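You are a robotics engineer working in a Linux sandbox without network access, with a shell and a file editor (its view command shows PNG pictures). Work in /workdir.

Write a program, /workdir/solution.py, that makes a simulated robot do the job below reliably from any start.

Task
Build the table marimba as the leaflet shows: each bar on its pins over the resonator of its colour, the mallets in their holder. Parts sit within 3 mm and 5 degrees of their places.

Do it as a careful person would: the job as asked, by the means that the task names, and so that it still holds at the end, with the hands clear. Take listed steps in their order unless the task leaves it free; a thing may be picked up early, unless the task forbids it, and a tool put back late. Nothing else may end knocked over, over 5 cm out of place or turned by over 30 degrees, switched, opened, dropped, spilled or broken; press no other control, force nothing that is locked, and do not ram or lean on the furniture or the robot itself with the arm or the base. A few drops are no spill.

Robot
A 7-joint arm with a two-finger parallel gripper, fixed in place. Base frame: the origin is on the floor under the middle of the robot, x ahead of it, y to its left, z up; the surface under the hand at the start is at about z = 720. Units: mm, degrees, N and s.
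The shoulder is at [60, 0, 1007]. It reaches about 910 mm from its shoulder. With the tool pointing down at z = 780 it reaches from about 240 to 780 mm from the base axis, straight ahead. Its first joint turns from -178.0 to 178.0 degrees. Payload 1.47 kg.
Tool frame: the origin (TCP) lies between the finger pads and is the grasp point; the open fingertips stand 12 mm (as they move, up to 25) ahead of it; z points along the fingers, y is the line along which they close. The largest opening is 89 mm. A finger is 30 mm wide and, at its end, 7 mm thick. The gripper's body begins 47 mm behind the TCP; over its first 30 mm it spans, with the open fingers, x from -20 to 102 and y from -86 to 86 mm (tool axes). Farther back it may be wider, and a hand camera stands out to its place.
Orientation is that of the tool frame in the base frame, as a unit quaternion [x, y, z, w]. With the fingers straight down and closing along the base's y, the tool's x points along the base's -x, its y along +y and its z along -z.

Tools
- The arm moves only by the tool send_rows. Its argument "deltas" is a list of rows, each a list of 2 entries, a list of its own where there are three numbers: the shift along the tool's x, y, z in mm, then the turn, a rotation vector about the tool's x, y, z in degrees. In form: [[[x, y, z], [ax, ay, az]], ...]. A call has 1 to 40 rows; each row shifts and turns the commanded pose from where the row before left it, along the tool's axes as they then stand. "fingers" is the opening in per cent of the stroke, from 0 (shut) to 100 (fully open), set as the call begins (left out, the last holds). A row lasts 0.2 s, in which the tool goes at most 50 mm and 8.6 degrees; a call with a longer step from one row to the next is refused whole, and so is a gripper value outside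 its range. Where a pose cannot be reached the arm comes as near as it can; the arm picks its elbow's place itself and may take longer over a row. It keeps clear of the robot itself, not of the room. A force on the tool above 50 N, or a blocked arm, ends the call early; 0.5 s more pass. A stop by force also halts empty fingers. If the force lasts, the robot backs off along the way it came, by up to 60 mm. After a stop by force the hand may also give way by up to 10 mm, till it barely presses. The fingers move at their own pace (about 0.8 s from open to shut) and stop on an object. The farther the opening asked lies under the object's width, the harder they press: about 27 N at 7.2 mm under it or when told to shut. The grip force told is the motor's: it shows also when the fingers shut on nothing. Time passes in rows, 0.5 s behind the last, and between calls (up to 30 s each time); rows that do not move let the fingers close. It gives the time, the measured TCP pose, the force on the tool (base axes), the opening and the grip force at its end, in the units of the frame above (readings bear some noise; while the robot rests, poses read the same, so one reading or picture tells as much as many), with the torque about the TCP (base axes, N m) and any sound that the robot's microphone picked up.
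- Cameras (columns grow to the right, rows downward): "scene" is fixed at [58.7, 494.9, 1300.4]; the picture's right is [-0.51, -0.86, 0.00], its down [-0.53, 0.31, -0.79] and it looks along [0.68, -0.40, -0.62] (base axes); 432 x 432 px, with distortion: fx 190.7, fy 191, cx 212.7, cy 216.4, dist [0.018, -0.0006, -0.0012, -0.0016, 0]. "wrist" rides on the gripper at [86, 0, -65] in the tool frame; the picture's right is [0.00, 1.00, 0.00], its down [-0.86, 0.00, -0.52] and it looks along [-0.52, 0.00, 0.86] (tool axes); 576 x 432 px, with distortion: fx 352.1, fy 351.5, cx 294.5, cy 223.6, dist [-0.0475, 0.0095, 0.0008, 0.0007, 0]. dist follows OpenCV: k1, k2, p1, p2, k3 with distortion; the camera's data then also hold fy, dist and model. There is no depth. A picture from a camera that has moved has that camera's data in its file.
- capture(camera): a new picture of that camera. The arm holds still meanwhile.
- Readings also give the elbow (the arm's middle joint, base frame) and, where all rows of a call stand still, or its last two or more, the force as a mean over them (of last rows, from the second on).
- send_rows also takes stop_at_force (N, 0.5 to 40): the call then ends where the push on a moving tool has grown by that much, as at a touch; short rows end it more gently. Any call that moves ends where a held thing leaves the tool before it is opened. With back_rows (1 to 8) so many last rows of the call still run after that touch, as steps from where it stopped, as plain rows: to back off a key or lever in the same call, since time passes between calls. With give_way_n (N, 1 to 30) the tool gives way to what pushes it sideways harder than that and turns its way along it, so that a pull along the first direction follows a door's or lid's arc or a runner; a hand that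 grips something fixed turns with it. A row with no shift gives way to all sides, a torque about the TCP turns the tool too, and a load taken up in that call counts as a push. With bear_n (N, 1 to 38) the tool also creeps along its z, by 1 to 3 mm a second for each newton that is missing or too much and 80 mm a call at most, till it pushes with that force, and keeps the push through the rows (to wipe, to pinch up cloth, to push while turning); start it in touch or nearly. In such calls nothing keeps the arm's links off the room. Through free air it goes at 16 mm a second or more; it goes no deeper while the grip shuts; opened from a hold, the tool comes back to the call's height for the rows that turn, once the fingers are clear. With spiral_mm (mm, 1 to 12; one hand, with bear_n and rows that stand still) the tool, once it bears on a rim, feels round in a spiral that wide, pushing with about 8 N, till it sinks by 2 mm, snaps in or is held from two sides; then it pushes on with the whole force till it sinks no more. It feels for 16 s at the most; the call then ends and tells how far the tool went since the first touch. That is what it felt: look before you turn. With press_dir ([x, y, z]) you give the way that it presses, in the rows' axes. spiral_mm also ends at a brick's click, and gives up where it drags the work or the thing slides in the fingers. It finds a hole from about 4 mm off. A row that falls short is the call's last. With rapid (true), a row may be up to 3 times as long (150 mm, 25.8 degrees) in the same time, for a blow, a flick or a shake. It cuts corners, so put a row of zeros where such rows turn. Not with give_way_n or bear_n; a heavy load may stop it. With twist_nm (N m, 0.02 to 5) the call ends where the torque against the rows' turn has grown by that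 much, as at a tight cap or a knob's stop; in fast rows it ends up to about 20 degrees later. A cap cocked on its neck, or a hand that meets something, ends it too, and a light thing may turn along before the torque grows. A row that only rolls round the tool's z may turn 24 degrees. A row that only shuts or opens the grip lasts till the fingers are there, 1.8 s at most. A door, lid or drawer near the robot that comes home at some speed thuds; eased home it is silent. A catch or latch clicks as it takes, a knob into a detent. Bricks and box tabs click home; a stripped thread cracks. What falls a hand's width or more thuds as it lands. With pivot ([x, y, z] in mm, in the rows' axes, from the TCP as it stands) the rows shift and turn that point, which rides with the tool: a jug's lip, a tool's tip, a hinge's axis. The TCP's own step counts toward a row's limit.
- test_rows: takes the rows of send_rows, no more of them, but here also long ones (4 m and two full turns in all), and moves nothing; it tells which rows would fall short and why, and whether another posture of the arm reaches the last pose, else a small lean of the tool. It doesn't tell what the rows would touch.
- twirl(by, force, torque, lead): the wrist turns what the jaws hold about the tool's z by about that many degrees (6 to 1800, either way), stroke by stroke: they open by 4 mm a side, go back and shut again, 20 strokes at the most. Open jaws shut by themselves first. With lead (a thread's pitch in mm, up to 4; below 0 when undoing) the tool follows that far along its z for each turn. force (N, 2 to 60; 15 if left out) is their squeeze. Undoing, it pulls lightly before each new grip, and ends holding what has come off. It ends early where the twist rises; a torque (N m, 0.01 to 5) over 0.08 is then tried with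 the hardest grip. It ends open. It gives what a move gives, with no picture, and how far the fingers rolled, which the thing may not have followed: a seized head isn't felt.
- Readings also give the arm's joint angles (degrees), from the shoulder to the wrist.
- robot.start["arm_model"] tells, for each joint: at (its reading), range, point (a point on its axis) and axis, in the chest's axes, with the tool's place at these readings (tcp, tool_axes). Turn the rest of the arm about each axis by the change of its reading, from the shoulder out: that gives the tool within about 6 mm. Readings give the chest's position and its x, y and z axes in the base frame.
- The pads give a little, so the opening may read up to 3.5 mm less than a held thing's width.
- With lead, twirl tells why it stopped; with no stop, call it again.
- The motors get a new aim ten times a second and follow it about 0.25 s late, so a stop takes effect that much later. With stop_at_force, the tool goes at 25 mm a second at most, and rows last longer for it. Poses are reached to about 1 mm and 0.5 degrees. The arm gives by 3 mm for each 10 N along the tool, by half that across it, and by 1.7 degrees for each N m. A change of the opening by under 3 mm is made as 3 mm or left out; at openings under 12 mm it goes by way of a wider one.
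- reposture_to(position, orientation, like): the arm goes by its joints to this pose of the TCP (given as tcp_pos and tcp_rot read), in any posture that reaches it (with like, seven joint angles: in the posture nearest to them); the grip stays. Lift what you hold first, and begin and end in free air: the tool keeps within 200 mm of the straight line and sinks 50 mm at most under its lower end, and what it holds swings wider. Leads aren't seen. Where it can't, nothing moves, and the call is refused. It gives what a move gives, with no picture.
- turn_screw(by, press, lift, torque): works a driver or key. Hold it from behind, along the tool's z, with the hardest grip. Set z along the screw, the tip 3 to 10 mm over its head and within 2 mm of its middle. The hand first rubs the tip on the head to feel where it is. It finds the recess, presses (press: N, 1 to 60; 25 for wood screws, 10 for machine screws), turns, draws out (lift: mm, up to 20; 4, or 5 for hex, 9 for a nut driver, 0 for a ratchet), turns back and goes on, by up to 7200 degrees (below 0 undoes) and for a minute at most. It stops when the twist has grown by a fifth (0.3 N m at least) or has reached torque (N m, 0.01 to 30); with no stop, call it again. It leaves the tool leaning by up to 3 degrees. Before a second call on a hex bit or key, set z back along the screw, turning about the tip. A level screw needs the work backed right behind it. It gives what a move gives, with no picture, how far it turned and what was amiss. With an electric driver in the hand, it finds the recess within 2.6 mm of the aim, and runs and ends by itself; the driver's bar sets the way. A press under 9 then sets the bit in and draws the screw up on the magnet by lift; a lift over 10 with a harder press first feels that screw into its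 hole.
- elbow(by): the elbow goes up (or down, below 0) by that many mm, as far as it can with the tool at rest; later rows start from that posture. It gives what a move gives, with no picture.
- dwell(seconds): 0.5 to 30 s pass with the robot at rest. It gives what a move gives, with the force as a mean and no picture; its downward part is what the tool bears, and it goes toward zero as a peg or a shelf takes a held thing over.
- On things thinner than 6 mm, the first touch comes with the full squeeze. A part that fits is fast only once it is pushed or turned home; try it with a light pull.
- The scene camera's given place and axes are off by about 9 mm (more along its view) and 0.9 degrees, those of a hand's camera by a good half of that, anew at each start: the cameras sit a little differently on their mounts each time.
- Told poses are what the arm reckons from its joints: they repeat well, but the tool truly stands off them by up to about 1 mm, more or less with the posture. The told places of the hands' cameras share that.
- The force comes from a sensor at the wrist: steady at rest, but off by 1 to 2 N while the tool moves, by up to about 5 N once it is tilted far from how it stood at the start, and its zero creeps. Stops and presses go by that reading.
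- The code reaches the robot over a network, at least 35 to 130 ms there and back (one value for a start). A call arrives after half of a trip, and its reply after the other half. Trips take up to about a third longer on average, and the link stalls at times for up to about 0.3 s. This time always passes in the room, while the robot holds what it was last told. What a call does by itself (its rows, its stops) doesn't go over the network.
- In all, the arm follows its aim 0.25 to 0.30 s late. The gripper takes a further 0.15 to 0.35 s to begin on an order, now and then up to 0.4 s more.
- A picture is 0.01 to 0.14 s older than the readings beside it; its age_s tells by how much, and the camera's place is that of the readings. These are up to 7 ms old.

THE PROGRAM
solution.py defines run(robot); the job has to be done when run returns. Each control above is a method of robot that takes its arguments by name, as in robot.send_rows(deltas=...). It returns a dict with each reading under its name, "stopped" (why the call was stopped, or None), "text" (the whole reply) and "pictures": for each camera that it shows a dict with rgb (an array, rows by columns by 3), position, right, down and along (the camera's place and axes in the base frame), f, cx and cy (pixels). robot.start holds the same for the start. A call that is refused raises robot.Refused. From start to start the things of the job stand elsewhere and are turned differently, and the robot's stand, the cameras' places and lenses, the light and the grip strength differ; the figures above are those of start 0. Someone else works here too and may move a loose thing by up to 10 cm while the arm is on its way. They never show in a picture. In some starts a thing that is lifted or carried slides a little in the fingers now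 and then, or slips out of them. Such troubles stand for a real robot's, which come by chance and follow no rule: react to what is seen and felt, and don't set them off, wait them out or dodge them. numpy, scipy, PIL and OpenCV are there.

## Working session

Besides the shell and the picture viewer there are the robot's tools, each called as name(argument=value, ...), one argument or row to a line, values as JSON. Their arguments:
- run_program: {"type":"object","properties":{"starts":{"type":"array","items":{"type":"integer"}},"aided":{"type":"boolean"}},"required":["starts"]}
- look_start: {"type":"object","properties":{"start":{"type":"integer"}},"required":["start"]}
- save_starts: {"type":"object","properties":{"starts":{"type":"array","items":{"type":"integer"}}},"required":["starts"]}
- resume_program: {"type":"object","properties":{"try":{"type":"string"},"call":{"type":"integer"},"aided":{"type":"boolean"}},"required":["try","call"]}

Start 0 reads:
time_s: 0.0
tcp_pos: [389.9, 127.3, 1096.5]
tcp_rot: [0.0, 1.0, 0.0, 0.0]
force: [0.0, 0.0, 0.0]
torque: [0.0, 0.0, 0.0]
grip_width: 88.7
grasp_force: 0.1
joint angles: [71.4, -31.9, -36.4, 118.1, -18.3, 88.6, -140.2]
elbow: [50.9, -123.1, 1278.1]
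chest position: [0.0, -0.0, 1007.1]
chest axes: [[1.0, -0.0002, 0.0], [0.0002, 1.0, 0.0], [0.0, 0.0, 1.0]]
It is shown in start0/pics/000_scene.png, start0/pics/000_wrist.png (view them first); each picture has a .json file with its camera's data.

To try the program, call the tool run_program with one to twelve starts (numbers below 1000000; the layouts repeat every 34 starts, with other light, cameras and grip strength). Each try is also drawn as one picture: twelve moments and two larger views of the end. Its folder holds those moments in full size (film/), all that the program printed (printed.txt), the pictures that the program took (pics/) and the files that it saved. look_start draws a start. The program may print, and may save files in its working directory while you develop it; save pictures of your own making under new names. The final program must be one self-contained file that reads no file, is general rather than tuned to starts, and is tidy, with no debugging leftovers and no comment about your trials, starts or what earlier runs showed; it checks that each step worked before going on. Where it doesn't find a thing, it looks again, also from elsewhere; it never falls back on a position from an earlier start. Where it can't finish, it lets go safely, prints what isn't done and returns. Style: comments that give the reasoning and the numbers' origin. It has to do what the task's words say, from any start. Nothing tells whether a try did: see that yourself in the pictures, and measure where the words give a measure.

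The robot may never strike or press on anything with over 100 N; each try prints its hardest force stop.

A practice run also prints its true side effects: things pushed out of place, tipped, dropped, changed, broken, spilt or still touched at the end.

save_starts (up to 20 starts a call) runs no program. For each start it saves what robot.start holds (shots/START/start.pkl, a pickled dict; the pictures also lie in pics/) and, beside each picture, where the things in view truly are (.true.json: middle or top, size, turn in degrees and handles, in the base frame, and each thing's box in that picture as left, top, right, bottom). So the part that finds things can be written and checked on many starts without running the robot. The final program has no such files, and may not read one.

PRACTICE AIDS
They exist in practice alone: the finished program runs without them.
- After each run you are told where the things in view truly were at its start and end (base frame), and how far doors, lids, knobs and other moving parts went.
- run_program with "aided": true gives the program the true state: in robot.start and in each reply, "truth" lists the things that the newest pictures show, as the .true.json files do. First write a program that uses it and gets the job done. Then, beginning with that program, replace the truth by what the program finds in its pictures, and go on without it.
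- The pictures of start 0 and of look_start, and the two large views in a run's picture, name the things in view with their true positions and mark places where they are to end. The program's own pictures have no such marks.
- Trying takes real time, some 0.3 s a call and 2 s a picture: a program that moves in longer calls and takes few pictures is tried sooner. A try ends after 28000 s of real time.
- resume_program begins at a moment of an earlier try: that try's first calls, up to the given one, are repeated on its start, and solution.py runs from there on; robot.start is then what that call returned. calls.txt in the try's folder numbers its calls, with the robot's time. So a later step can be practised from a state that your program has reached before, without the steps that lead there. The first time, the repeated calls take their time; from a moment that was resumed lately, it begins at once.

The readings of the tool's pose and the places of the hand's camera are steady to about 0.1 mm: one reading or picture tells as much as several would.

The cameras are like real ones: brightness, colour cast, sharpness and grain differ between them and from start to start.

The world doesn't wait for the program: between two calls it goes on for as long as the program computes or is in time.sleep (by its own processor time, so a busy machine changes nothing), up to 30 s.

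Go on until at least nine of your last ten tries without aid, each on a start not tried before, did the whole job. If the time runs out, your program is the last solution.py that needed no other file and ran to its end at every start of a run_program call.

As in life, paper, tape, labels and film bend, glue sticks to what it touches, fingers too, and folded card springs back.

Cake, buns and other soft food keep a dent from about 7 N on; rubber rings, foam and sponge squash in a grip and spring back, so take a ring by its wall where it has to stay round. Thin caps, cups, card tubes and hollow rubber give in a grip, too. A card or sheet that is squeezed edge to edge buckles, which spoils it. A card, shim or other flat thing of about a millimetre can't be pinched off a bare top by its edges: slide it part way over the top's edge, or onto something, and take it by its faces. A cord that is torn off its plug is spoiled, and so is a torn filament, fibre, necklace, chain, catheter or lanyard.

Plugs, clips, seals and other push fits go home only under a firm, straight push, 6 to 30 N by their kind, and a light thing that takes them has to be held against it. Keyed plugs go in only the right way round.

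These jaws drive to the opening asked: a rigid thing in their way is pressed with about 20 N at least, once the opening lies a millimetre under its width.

```bash
cd /workdir; ls -laR . | head -50; cat start0/pics/*.json; nproc; free -g; python3 -c "import cv2, numpy, scipy; print(cv2.__version__, numpy.__version__, scipy.__version__)"; python3 --version
```

```text
.:
total 16
drwxr-xr-x  4 agent agent 4096 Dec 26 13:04 .
drwxr-xr-x 22 root  root  4096 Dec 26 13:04 ..
drwxr-xr-x  2 agent agent 4096 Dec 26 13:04 pics
drwxr-xr-x  3 agent agent 4096 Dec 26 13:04 start0

./pics:
total 8
drwxr-xr-x 2 agent agent 4096 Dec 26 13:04 .
drwxr-xr-x 4 agent agent 4096 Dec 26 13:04 ..

./start0:
total 12
drwxr-xr-x 3 agent agent 4096 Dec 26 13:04 .
drwxr-xr-x 4 agent agent 4096 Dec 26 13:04 ..
drwxr-xr-x 2 agent agent 4096 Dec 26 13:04 pics

./start0/pics:
total 692
drwxr-xr-x 2 agent agent   4096 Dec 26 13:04 .
drwxr-xr-x 3 agent agent   4096 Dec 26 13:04 ..
-rw-r--r-- 1 agent agent    275 Jan  1  1970 000_scene.json
-rw-r--r-- 1 agent agent 314717 Jan  1  1970 000_scene.png
-rw-r--r-- 1 agent agent    270 Jan  1  1970 000_wrist.json
-rw-r--r-- 1 agent agent 374148 Jan  1  1970 000_wrist.png
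{"position": [58.7, 494.9, 1300.4], "right": [-0.5077, -0.8615, 0.0], "down": [-0.5317, 0.3134, -0.7868], "along": [0.6779, -0.3995, -0.6172], "f": 190.7, "cx": 212.7, "cy": 216.4, "fy": 191.0, "dist": [0.018, -0.0006, -0.0012, -0.0016, 0], "model": "radial", "age_s": 0.094}{"position": [304.3, 127.3, 1161.2], "right": [0.0002, 1.0, 0.002], "down": [0.8551, -0.0012, 0.5185], "along": [0.5185, 0.0017, -0.8551], "f": 352.1, "cx": 294.5, "cy": 223.6, "fy": 351.5, "dist": [-0.0475, 0.0095, 0.0008, 0.0007, 0], "model": "radial", "age_s": 0.085}2
               total        used        free      shared  buff/cache   available
Mem:               3           0           3           0           0           3
Swap:              0           0           0
4.12.0 2.3.5 1.16.1
Python 3.13.15
```

View /workdir/start0/pics/000_scene.png

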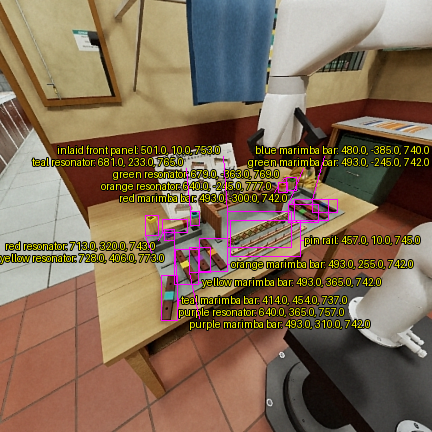

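View /workdir/start0/pics/000_wrist.png

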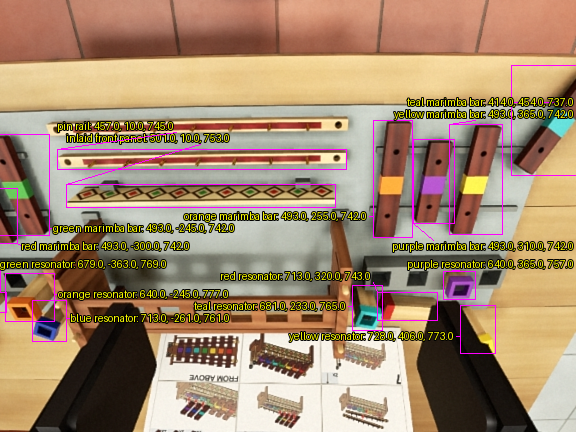

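save_starts(
  starts=[0,1,2,3,4,5,6,7,8,9,10,11,12,13,14,15,16,17,18,19],
)

```text
shots/0: start.pkl, pics/000_scene.true.json, pics/000_wrist.true.json
shots/1: start.pkl, pics/000_scene.true.json, pics/000_wrist.true.json
shots/2: start.pkl, pics/000_scene.true.json, pics/000_wrist.true.json
shots/3: start.pkl, pics/000_scene.true.json, pics/000_wrist.true.json
shots/4: start.pkl, pics/000_scene.true.json, pics/000_wrist.true.json
shots/5: start.pkl, pics/000_scene.true.json, pics/000_wrist.true.json
shots/6: start.pkl, pics/000_scene.true.json, pics/000_wrist.true.json
shots/7: start.pkl, pics/000_scene.true.json, pics/000_wrist.true.json
shots/8: start.pkl, pics/000_scene.true.json, pics/000_wrist.true.json
shots/9: start.pkl, pics/000_scene.true.json, pics/000_wrist.true.json
shots/10: start.pkl, pics/000_scene.true.json, pics/000_wrist.true.json
shots/11: start.pkl, pics/000_scene.true.json, pics/000_wrist.true.json
shots/12: start.pkl, pics/000_scene.true.json, pics/000_wrist.true.json
shots/13: start.pkl, pics/000_scene.true.json, pics/000_wrist.true.json
shots/14: start.pkl, pics/000_scene.true.json, pics/000_wrist.true.json
shots/15: start.pkl, pics/000_scene.true.json, pics/000_wrist.true.json
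shots/16: start.pkl, pics/000_scene.true.json, pics/000_wrist.true.json
shots/17: start.pkl, pics/000_scene.true.json, pics/000_wrist.true.json
shots/18: start.pkl, pics/000_scene.true.json, pics/000_wrist.true.json
shots/19: start.pkl, pics/000_scene.true.json, pics/000_wrist.true.json
```

look_start(
  start=1,
)

```text
time_s: 0.0
tcp_pos: [373.8, -229.9, 1124.4]
tcp_rot: [0.0, 1.0, 0.0, 0.0]
force: [0.0, 0.0, 0.0]
torque: [0.0, 0.0, 0.0]
grip_width: 88.9
grasp_force: 0.1
joint angles: [-35.7, -16.3, -0.4, 107.9, -0.1, 88.4, 143.9]
elbow: [34.1, 18.1, 1303.0]
chest position: [0.1, 0.0, 1007.0]
chest axes: [[1.0, -0.0002, 0.0], [0.0002, 1.0, 0.0], [0.0, 0.0, 1.0]]
pictures: runs/002_start1/pics/000_scene.png, runs/002_start1/pics/000_wrist.png
```

```bash
cd /workdir; ls -R shots/0 runs; cat shots/0/pics/000_scene.true.json; echo; cat shots/0/pics/000_wrist.true.json; python3 -c "
import pickle
d=pickle.load(open('shots/0/start.pkl','rb'))
for k,v in d.items():
    if k!='pictures': print(k,v)
for k,v in d['pictures'].items():
    print(k,{a:(b if a!='rgb' else b.shape) for a,b in v.items()})
"
```

```text
runs:
002_start1

runs/002_start1:
pics

runs/002_start1/pics:
000_scene.json
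000_scene.png
000_wrist.json
000_wrist.png

shots/0:
pics
start.pkl

shots/0/pics:
000_scene.json
000_scene.png
000_scene.true.json
000_wrist.json
000_wrist.png
000_wrist.true.json
{"time_s": 0.0, "things": [{"name": "red resonator", "centre": [713.0, 320.0, 743.0], "size": [32.0, 32.0, 105.0], "yaw": -8.0, "tilt": 88, "foot_top_z": [725.0, 762.0], "box": [162, 219, 187, 232]}, {"name": "red marimba bar", "centre": [493.0, -300.0, 742.0], "size": [28.0, 172.0, 12.0], "yaw": -90.0, "tilt": 0, "foot_top_z": [736.0, 748.0], "box": [294, 199, 328, 220]}, {"name": "orange resonator", "centre": [640.0, -245.0, 777.0], "size": [32.0, 32.0, 97.0], "yaw": -90.0, "tilt": 0, "foot_top_z": [729.0, 826.0], "box": [278, 182, 287, 192]}, {"name": "orange marimba bar", "centre": [493.0, 255.0, 742.0], "size": [28.0, 162.0, 12.0], "yaw": -90.0, "tilt": 0, "foot_top_z": [736.0, 748.0], "box": [199, 238, 227, 271]}, {"name": "yellow resonator", "centre": [728.0, 406.0, 773.0], "size": [32.0, 32.0, 89.0], "yaw": -159.0, "tilt": 0, "foot_top_z": [729.0, 818.0], "box": [145, 215, 158, 235]}, {"name": "yellow marimba bar", "centre": [493.0, 365.0, 742.0], "size": [28.0, 152.0, 12.0], "yaw": -90.0, "tilt": 0, "foot_top_z": [736.0, 748.0], "box": [174, 249, 198, 284]}, {"name": "green resonator", "centre": [679.0, -363.0, 769.0], "size": [32.0, 32.0, 81.0], "yaw": 180.0, "tilt": 0, "foot_top_z": [729.0, 810.0], "box": [286, 177, 296, 190]}, {"name": "green marimba bar", "centre": [493.0, -245.0, 742.0], "size": [28.0, 143.0, 12.0], "yaw": -90.0, "tilt": 0, "foot_top_z": [736.0, 748.0], "box": [288, 204, 318, 222]}, {"name": "teal resonator", "centre": [681.0, 233.0, 765.0], "size": [32.0, 32.0, 73.0], "yaw": -103.0, "tilt": 0, "foot_top_z": [729.0, 802.0], "box": [190, 211, 199, 225]}, {"name":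 "teal marimba bar", "centre": [414.0, 454.0, 737.0], "size": [28.0, 133.0, 12.0], "yaw": 59.0, "tilt": 10, "foot_top_z": [720.0, 754.0], "box": [161, 275, 177, 320]}, {"name": "blue resonator", "centre": [713.0, -261.0, 761.0], "size": [32.0, 32.0, 65.0], "yaw": -30.0, "tilt": 0, "foot_top_z": [729.0, 794.0]}, {"name": "blue marimba bar", "centre": [480.0, -385.0, 740.0], "size": [28.0, 124.0, 12.0], "yaw": -96.0, "tilt": 15, "foot_top_z": [729.0, 751.0], "box": [312, 199, 337, 212]}, {"name": "purple resonator", "centre": [640.0, 365.0, 757.0], "size": [32.0, 32.0, 57.0], "yaw": -90.0, "tilt": 0, "foot_top_z": [729.0, 786.0], "box": [164, 229, 174, 240]}, {"name": "purple marimba bar", "centre": [493.0, 310.0, 742.0], "size": [28.0, 114.0, 12.0], "yaw": -90.0, "tilt": 0, "foot_top_z": [736.0, 748.0], "box": [189, 247, 210, 272]}, {"name": "inlaid front panel", "centre": [501.0, 10.0, 753.0], "size": [338.0, 6.0, 48.0], "yaw": -90.0, "tilt": 0, "foot_top_z": [729.0, 777.0], "box": [227, 211, 291, 247]}, {"name": "pin rail", "centre": [457.0, 10.0, 745.0], "size": [368.0, 14.0, 33.0], "yaw": -90.0, "tilt": 0, "foot_top_z": [729.0, 762.0], "box": [230, 220, 300, 256]}]}
{"time_s": 0.0, "things": [{"name": "red resonator", "centre": [713.0, 320.0, 743.0], "size": [32.0, 32.0, 105.0], "yaw": -8.0, "tilt": 88, "foot_top_z": [725.0, 762.0], "box": [377, 292, 437, 320]}, {"name": "red marimba bar", "centre": [493.0, -300.0, 742.0], "size": [28.0, 172.0, 12.0], "yaw": -90.0, "tilt": 0, "foot_top_z": [736.0, 748.0], "box": [-7, 188, 17, 243]}, {"name": "orange resonator", "centre": [640.0, -245.0, 777.0], "size": [32.0, 32.0, 97.0], "yaw": -90.0, "tilt": 0, "foot_top_z": [729.0, 826.0], "box": [5, 273, 54, 321]}, {"name": "orange marimba bar", "centre": [493.0, 255.0, 742.0], "size":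 [28.0, 162.0, 12.0], "yaw": -90.0, "tilt": 0, "foot_top_z": [736.0, 748.0], "box": [373, 120, 412, 237]}, {"name": "yellow resonator", "centre": [728.0, 406.0, 773.0], "size": [32.0, 32.0, 89.0], "yaw": -159.0, "tilt": 0, "foot_top_z": [729.0, 818.0], "box": [460, 305, 495, 353]}, {"name": "yellow marimba bar", "centre": [493.0, 365.0, 742.0], "size": [28.0, 152.0, 12.0], "yaw": -90.0, "tilt": 0, "foot_top_z": [736.0, 748.0], "box": [449, 124, 502, 234]}, {"name": "green resonator", "centre": [679.0, -363.0, 769.0], "size": [32.0, 32.0, 81.0], "yaw": 180.0, "tilt": 0, "foot_top_z": [729.0, 810.0], "box": [-7, 292, 6, 312]}, {"name": "green marimba bar", "centre": [493.0, -245.0, 742.0], "size": [28.0, 143.0, 12.0], "yaw": -90.0, "tilt": 0, "foot_top_z": [736.0, 748.0], "box": [-7, 134, 49, 235]}, {"name": "teal resonator", "centre": [681.0, 233.0, 765.0], "size": [32.0, 32.0, 73.0], "yaw": -103.0, "tilt": 0, "foot_top_z": [729.0, 802.0], "box": [352, 285, 382, 330]}, {"name": "teal marimba bar", "centre": [414.0, 454.0, 737.0], "size": [28.0, 133.0, 12.0], "yaw": 59.0, "tilt": 10, "foot_top_z": [720.0, 754.0], "box": [511, 65, 597, 175]}, {"name": "blue resonator", "centre": [713.0, -261.0, 761.0], "size": [32.0, 32.0, 65.0], "yaw": -30.0, "tilt": 0, "foot_top_z": [729.0, 794.0], "box": [32, 300, 66, 341]}, {"name": "blue marimba bar", "centre": [480.0, -385.0, 740.0], "size": [28.0, 124.0, 12.0], "yaw": -96.0, "tilt": 15, "foot_top_z": [729.0, 751.0]}, {"name": "purple resonator", "centre": [640.0, 365.0, 757.0], "size": [32.0, 32.0, 57.0], "yaw": -90.0, "tilt": 0, "foot_top_z": [729.0, 786.0], "box": [443, 271, 475, 299]}, {"name": "purple marimba bar", "centre": [493.0, 310.0, 742.0], "size": [28.0, 114.0, 12.0], "yaw": -90.0, "tilt": 0, "foot_top_z": [736.0, 748.0],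 "box": [413, 139, 454, 223]}, {"name": "inlaid front panel", "centre": [501.0, 10.0, 753.0], "size": [338.0, 6.0, 48.0], "yaw": -90.0, "tilt": 0, "foot_top_z": [729.0, 777.0], "box": [66, 184, 335, 207]}, {"name": "pin rail", "centre": [457.0, 10.0, 745.0], "size": [368.0, 14.0, 33.0], "yaw": -90.0, "tilt": 0, "foot_top_z": [729.0, 762.0], "box": [57, 149, 346, 169]}]}stopped None
text time_s: 0.0
tcp_pos: [389.9, 127.3, 1096.5]
tcp_rot: [0.0, 1.0, 0.0, 0.0]
force: [0.0, 0.0, 0.0]
torque: [0.0, 0.0, 0.0]
grip_width: 88.7
grasp_force: 0.1
joint angles: [71.4, -31.9, -36.4, 118.1, -18.3, 88.6, -140.2]
elbow: [50.9, -123.1, 1278.1]
chest position: [0.0, -0.0, 1007.1]
chest axes: [[1.0, -0.0002, 0.0], [0.0002, 1.0, 0.0], [0.0, 0.0, 1.0]]
time_s 0.0
tcp_pos [389.9, 127.3, 1096.5]
tcp_rot [0.0, 1.0, 0.0, 0.0]
force [0.0, 0.0, 0.0]
torque [0.0, 0.0, 0.0]
grip_width 88.7
grasp_force 0.1
joint angles [71.4, -31.9, -36.4, 118.1, -18.3, 88.6, -140.2]
elbow [50.9, -123.1, 1278.1]
chest position [0.0, -0.0, 1007.1]
chest axes [[1.0, -0.0002, 0.0], [0.0002, 1.0, 0.0], [0.0, 0.0, 1.0]]
arm_model {'at': [71.38, -31.94, -36.4, 118.09, -18.31, 88.61, -140.24], 'range': [[-175.0, 175.0], [-116.0, 118.0], [-175.0, 175.0], [-3.0, 181.0], [-175.0, 175.0], [-95.0, 178.0], [-175.0, 175.0]], 'point': [[60.0, 0.0, 0.0], [60.0, 0.0, 0.0], [10.5, -146.9, 248.6], [51.5, -122.8, 271.0], [331.5, 78.8, 336.4], [331.5, 78.8, 336.4], [389.9, 127.4, 239.4]], 'axis': [[0.0, 0.0, 1.0], [-0.9476, 0.3194, 0.0], [-0.1689, -0.5013, 0.8486], [-0.602, 0.7342, 0.3139], [0.7681, 0.6399, -0.0239], [-0.6401, 0.7683, -0.0001], [0.0003, 0.0001, -1.0]], 'slides': [False, False, False, False, False, False, False], 'tcp': [389.9, 127.4, 89.6], 'tool_axes': [[-1.0, -0.0006, -0.0003], [-0.0006, 1.0, 0.0001], [0.0003, 0.0001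, -1.0]]}
scene {'position': array([  58.7,  494.9, 1300.4]), 'right': array([-0.5077, -0.8615,  0.    ]), 'down': array([-0.5317,  0.3134, -0.7868]), 'along': array([ 0.6779, -0.3995, -0.6172]), 'f': 190.7, 'cx': 212.7, 'cy': 216.4, 'fy': 191.0, 'dist': array([ 0.018 , -0.0006, -0.0012, -0.0016,  0.    ]), 'model': 'radial', 'age_s': 0.094, 'rgb': (432, 432, 3)}
wrist {'position': array([ 304.3,  127.3, 1161.2]), 'right': array([2.e-04, 1.e+00, 2.e-03]), 'down': array([ 0.8551, -0.0012,  0.5185]), 'along': array([ 0.5185,  0.0017, -0.8551]), 'f': 352.1, 'cx': 294.5, 'cy': 223.6, 'fy': 351.5, 'dist': array([-0.0475,  0.0095,  0.0008,  0.0007,  0.    ]), 'model': 'radial', 'age_s': 0.085, 'rgb': (432, 576, 3)}
```

View /workdir/runs/002_start1/pics/000_wrist.png

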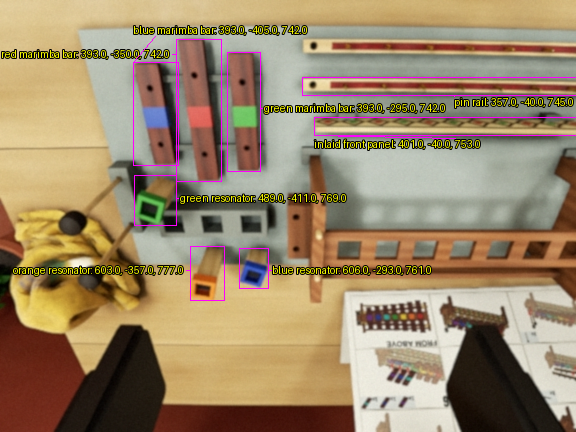

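View /workdir/runs/002_start1/pics/000_scene.png

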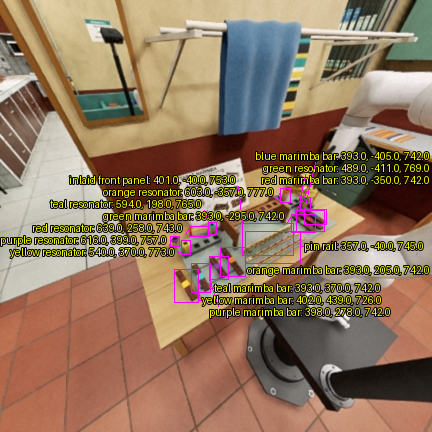

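save_starts(
  starts=[20,21,22,23,24,25,26,27,28,29,30,31,32,33],
)

```text
shots/20: start.pkl, pics/000_scene.true.json, pics/000_wrist.true.json
shots/21: start.pkl, pics/000_scene.true.json, pics/000_wrist.true.json
shots/22: start.pkl, pics/000_scene.true.json, pics/000_wrist.true.json
shots/23: start.pkl, pics/000_scene.true.json, pics/000_wrist.true.json
shots/24: start.pkl, pics/000_scene.true.json, pics/000_wrist.true.json
shots/25: start.pkl, pics/000_scene.true.json, pics/000_wrist.true.json
shots/26: start.pkl, pics/000_scene.true.json, pics/000_wrist.true.json
shots/27: start.pkl, pics/000_scene.true.json, pics/000_wrist.true.json
shots/28: start.pkl, pics/000_scene.true.json, pics/000_wrist.true.json
shots/29: start.pkl, pics/000_scene.true.json, pics/000_wrist.true.json
shots/30: start.pkl, pics/000_scene.true.json, pics/000_wrist.true.json
shots/31: start.pkl, pics/000_scene.true.json, pics/000_wrist.true.json
shots/32: start.pkl, pics/000_scene.true.json, pics/000_wrist.true.json
shots/33: start.pkl, pics/000_scene.true.json, pics/000_wrist.true.json
```

```bash
cd /workdir; mkdir -p tmp; cat > tmp/mont.py <<'E'
import sys,cv2,numpy as np
def mont(files,cols,out,scale=1.0):
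    ims=[cv2.imread(f) for f in files]
    ims=[cv2.resize(i,None,fx=scale,fy=scale,interpolation=cv2.INTER_CUBIC if scale>1 else cv2.INTER_AREA) for i in ims]
    h=max(i.shape[0] for i in ims);w=max(i.shape[1] for i in ims)
    rows=(len(ims)+cols-1)//cols
    M=np.zeros((rows*h,cols*w,3),np.uint8)
    for k,i in enumerate(ims):
        cv2.putText(i,'/'.join(files[k].split('/')[-3:]).replace('pics/','')[-26:-4],(3,14),0,0.5,(0,255,255),1)
        M[k//cols*h:k//cols*h+i.shape[0],k%cols*w:k%cols*w+i.shape[1]]=i
    cv2.imwrite(out,M)
if __name__=='__main__':
    mont(sys.argv[4:],int(sys.argv[1]),sys.argv[3],float(sys.argv[2]))
E
python3 tmp/mont.py 3 1 tmp/m1.png shots/{0,1,2,3,4,5,6,7,8}/pics/000_wrist.png; python3 tmp/mont.py 3 1 tmp/m2.png shots/{9,10,11,12,13,14,15,16,17}/pics/000_wrist.png
```

```text
(no output)
```

View /workdir/tmp/m1.png

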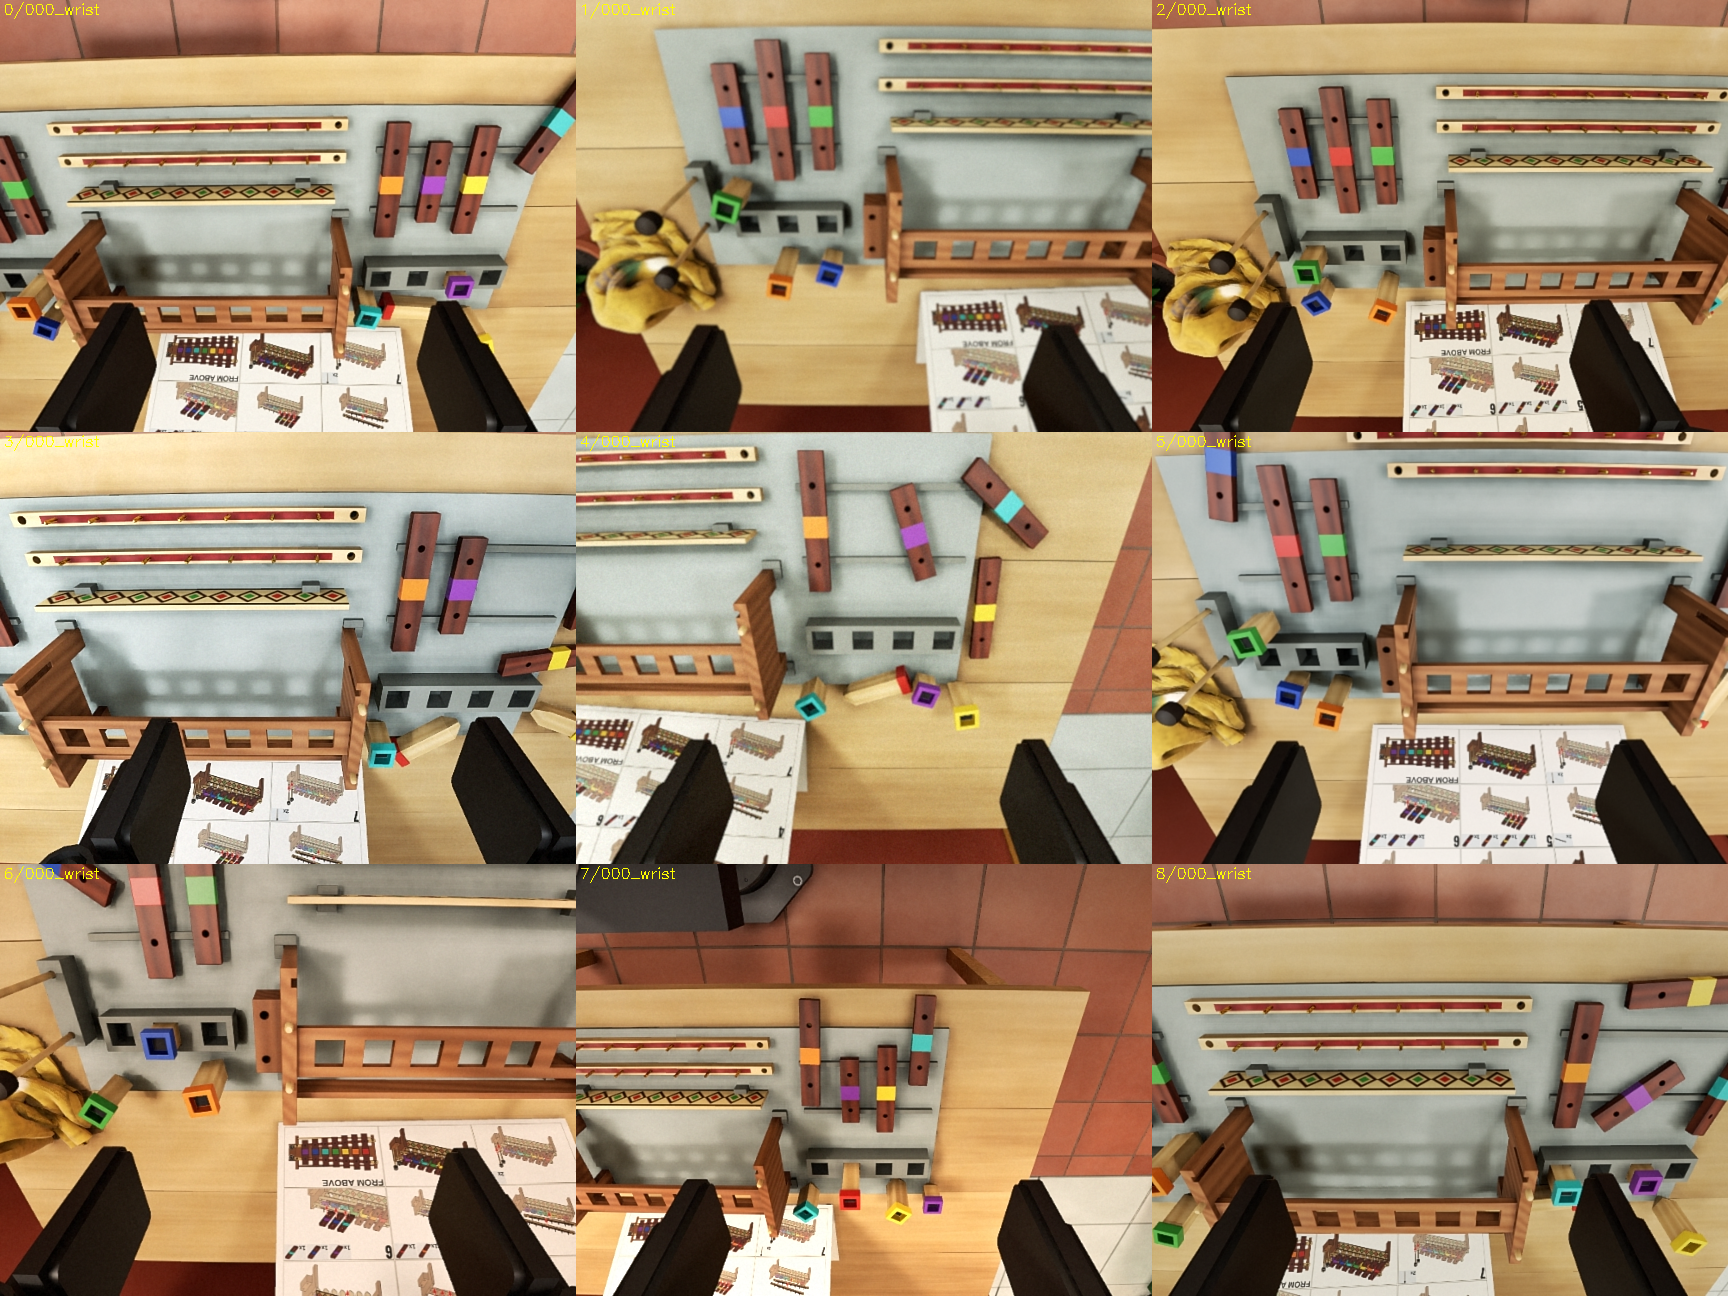

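View /workdir/tmp/m2.png

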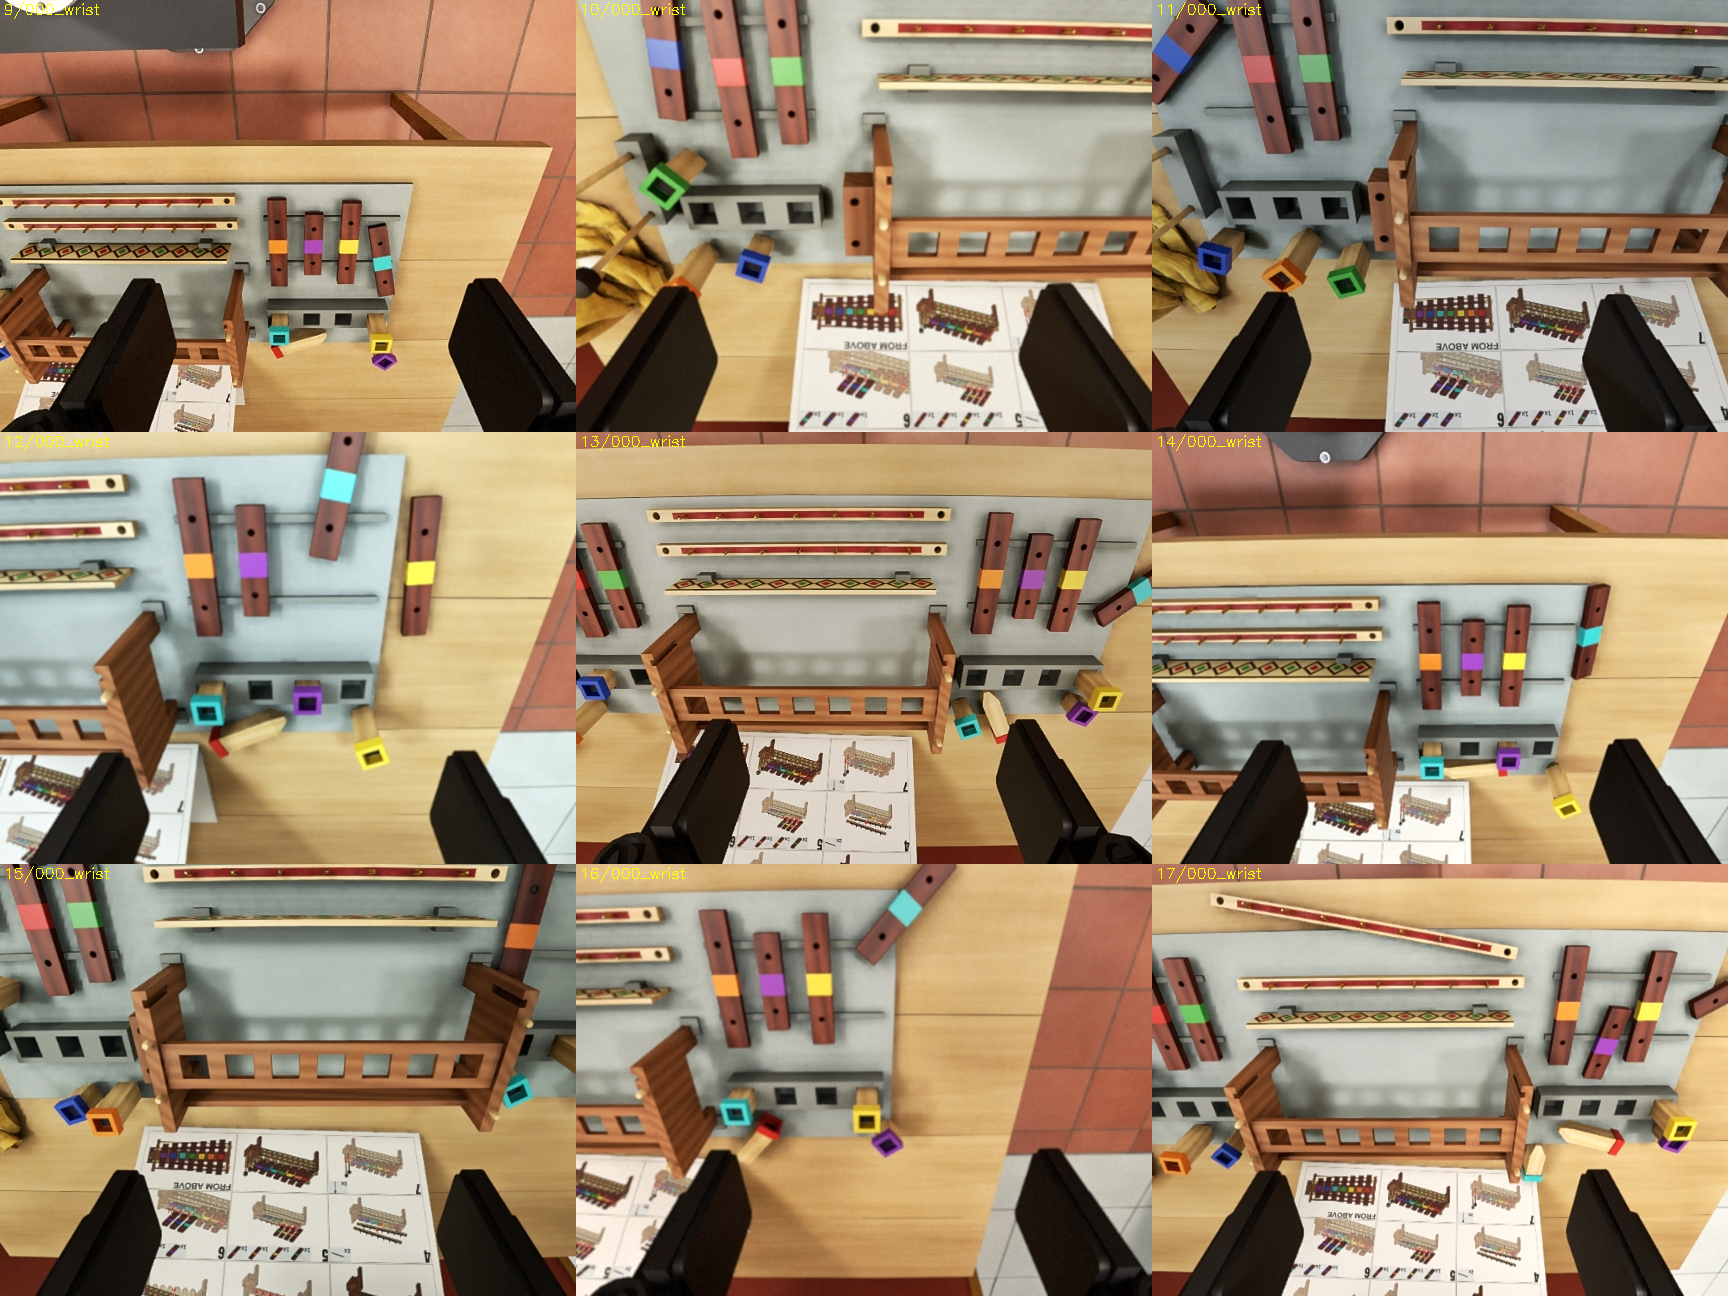

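```bash
cd /workdir; python3 tmp/mont.py 4 0.85 tmp/m3.png shots/{18..33}/pics/000_wrist.png; cat > tmp/tab.py <<'E'
import json,pickle,numpy as np
names=set()
for s in range(34):
    T={}
    for c in('scene','wrist'):
        for t in json.load(open(f'shots/{s}/pics/000_{c}.true.json'))['things']:
            T[t['name']]=t; names.add(t['name'])
    d=pickle.load(open(f'shots/{s}/start.pkl','rb'))
    p=T.get('inlaid front panel')
    print(s,'tcp',d['tcp_pos'],'chest',d['chest position'],'panel',p and (p['centre'],p['yaw']), 'rail',T.get('pin rail',{}).get('centre'),T.get('pin rail',{}).get('yaw'), 'f',d['pictures']['wrist']['f'])
print(names)
E
python3 tmp/tab.py
```

```text
0 tcp [389.9, 127.3, 1096.5] chest [0.0, -0.0, 1007.1] panel ([501.0, 10.0, 753.0], -90.0) rail [457.0, 10.0, 745.0] -90.0 f 352.1
1 tcp [373.8, -229.9, 1124.4] chest [0.1, 0.0, 1007.0] panel ([401.0, -40.0, 753.0], -90.0) rail [357.0, -40.0, 745.0] -90.0 f 352.1
2 tcp [373.9, -167.2, 1117.2] chest [-0.0, -0.1, 1007.0] panel ([451.0, 10.0, 753.0], -90.0) rail [407.0, 10.0, 745.0] -90.0 f 352.1
3 tcp [336.5, 130.8, 1049.4] chest [-0.0, 0.1, 1007.1] panel ([401.0, 10.0, 753.0], -90.0) rail [357.0, 10.0, 745.0] -90.0 f 352.1
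4 tcp [397.1, 318.4, 1115.6] chest [-0.1, -0.0, 1007.2] panel ([401.0, 10.0, 753.0], -90.0) rail [357.0, 10.0, 745.0] -90.0 f 352.1
5 tcp [428.6, -57.8, 1103.3] chest [-0.0, -0.0, 1006.9] panel ([451.0, 60.0, 753.0], -90.0) rail [331.0, 18.0, 736.0] 90.0 f 352.1
6 tcp [415.2, -202.7, 1073.0] chest [0.0, 0.1, 1007.1] panel ([351.0, -40.0, 753.0], -90.0) rail [307.0, -40.0, 745.0] -90.0 f 352.1
7 tcp [198.3, 386.0, 1141.4] chest [0.0, 0.1, 1007.0] panel ([401.0, 60.0, 753.0], -90.0) rail [357.0, 60.0, 745.0] -90.0 f 352.1
8 tcp [386.6, 147.2, 1040.0] chest [-0.0, 0.1, 1007.1] panel ([501.0, 60.0, 753.0], -90.0) rail [457.0, 60.0, 745.0] -90.0 f 352.1
9 tcp [209.2, 288.2, 1130.5] chest [0.0, -0.0, 1007.1] panel ([451.0, 10.0, 753.0], -90.0) rail [407.0, 10.0, 745.0] -90.0 f 352.1
10 tcp [467.5, -220.7, 1044.6] chest [-0.1, -0.1, 1007.1] panel ([451.0, -40.0, 753.0], -90.0) rail [407.0, -40.0, 745.0] -90.0 f 352.1
11 tcp [431.6, -166.9, 1043.3] chest [0.1, -0.0, 1007.0] panel ([401.0, -40.0, 753.0], -90.0) rail [357.0, -40.0, 745.0] -90.0 f 352.1
12 tcp [427.3, 299.7, 1037.9] chest [-0.0, -0.0, 1007.1] panel ([451.0, -40.0, 753.0], -90.0) rail [407.0, -40.0, 745.0] -90.0 f 352.1
13 tcp [388.4, 47.8, 1112.9] chest [-0.1, 0.0, 1007.0] panel ([451.0, -40.0, 753.0], -90.0) rail [407.0, -40.0, 745.0] -90.0 f 352.1
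14 tcp [284.2, 327.1, 1079.6] chest [-0.1, 0.2, 1007.2] panel ([451.0, 60.0, 753.0], -90.0) rail [365.0, 60.0, 745.0] -90.0 f 352.1
15 tcp [449.9, -68.7, 1089.7] chest [-0.0, -0.0, 1007.1] panel ([401.0, -40.0, 753.0], -90.0) rail [357.0, -40.0, 745.0] -90.0 f 352.1
16 tcp [319.9, 377.7, 1090.2] chest [-0.1, -0.0, 1006.9] panel ([351.0, -40.0, 753.0], -90.0) rail [307.0, -40.0, 745.0] -90.0 f 352.1
17 tcp [381.2, 89.4, 1127.2] chest [0.1, -0.1, 1007.1] panel ([451.0, 10.0, 753.0], -90.0) rail [407.0, 10.0, 745.0] -90.0 f 352.1
18 tcp [427.0, -201.5, 1133.1] chest [0.1, 0.1, 1006.9] panel ([451.0, -90.0, 753.0], -90.0) rail [407.0, -90.0, 745.0] -90.0 f 352.1
19 tcp [378.5, 182.5, 1135.1] chest [-0.0, 0.0, 1007.1] panel ([401.0, -40.0, 753.0], -90.0) rail [357.0, -40.0, 745.0] -90.0 f 352.1
20 tcp [447.1, 32.7, 1046.7] chest [0.0, 0.1, 1007.0] panel ([501.0, 10.0, 753.0], -90.0) rail [457.0, 10.0, 745.0] -90.0 f 352.1
21 tcp [271.1, 383.4, 1136.3] chest [0.0, -0.2, 1007.0] panel ([351.0, 60.0, 753.0], -90.0) rail [307.0, 60.0, 745.0] -90.0 f 352.1
22 tcp [378.1, 376.9, 1076.3] chest [-0.1, 0.1, 1007.0] panel ([401.0, -40.0, 753.0], -90.0) rail [357.0, -40.0, 745.0] -90.0 f 352.1
23 tcp [237.3, 277.3, 1037.8] chest [-0.0, 0.0, 1007.1] panel ([451.0, 10.0, 753.0], -90.0) rail [407.0, 10.0, 745.0] -90.0 f 352.1
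24 tcp [319.7, 366.4, 1138.8] chest [0.1, -0.0, 1007.0] panel ([501.0, -40.0, 753.0], -90.0) rail [457.0, -40.0, 745.0] -90.0 f 352.1
25 tcp [204.1, 319.6, 1049.7] chest [-0.1, -0.2, 1006.9] panel ([451.0, 10.0, 753.0], -90.0) rail [407.0, 10.0, 745.0] -90.0 f 352.1
26 tcp [421.6, -3.3, 1091.8] chest [-0.1, -0.0, 1006.8] panel ([401.0, 110.0, 753.0], -90.0) rail [357.0, 110.0, 745.0] -90.0 f 352.1
27 tcp [399.7, -228.5, 1142.6] chest [-0.1, -0.0, 1007.1] panel ([351.0, 10.0, 753.0], -90.0) rail [307.0, 10.0, 745.0] -90.0 f 352.1
28 tcp [398.1, 100.4, 1127.4] chest [0.0, 0.1, 1007.1] panel ([451.0, 60.0, 753.0], -90.0) rail [407.0, 60.0, 745.0] -90.0 f 352.1
29 tcp [362.8, 146.7, 1086.6] chest [0.1, 0.0, 1006.8] panel ([451.0, -40.0, 753.0], -90.0) rail [407.0, -40.0, 745.0] -90.0 f 352.1
30 tcp [529.1, -71.7, 1039.0] chest [-0.1, 0.1, 1007.1] panel ([451.0, 10.0, 753.0], -90.0) rail [407.0, 10.0, 745.0] -90.0 f 352.1
31 tcp [365.5, -173.3, 1094.2] chest [-0.0, 0.1, 1007.0] panel ([401.0, -90.0, 753.0], -90.0) rail [357.0, -90.0, 745.0] -90.0 f 352.1
32 tcp [471.3, -70.7, 1070.4] chest [-0.0, -0.0, 1007.1] panel ([451.0, 60.0, 753.0], -90.0) rail [407.0, 60.0, 745.0] -90.0 f 352.1
33 tcp [444.5, -295.8, 1036.1] chest [0.0, 0.1, 1007.1] panel ([451.0, -40.0, 753.0], -90.0) rail [407.0, -40.0, 745.0] -90.0 f 352.1
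{'red resonator', 'inlaid front panel', 'green marimba bar', 'purple resonator', 'red marimba bar', 'orange marimba bar', 'blue marimba bar', 'orange resonator', 'blue resonator', 'teal resonator', 'purple marimba bar', 'marimba mallet', 'green resonator', 'pin rail', 'teal marimba bar', 'yellow marimba bar', 'yellow resonator'}
```

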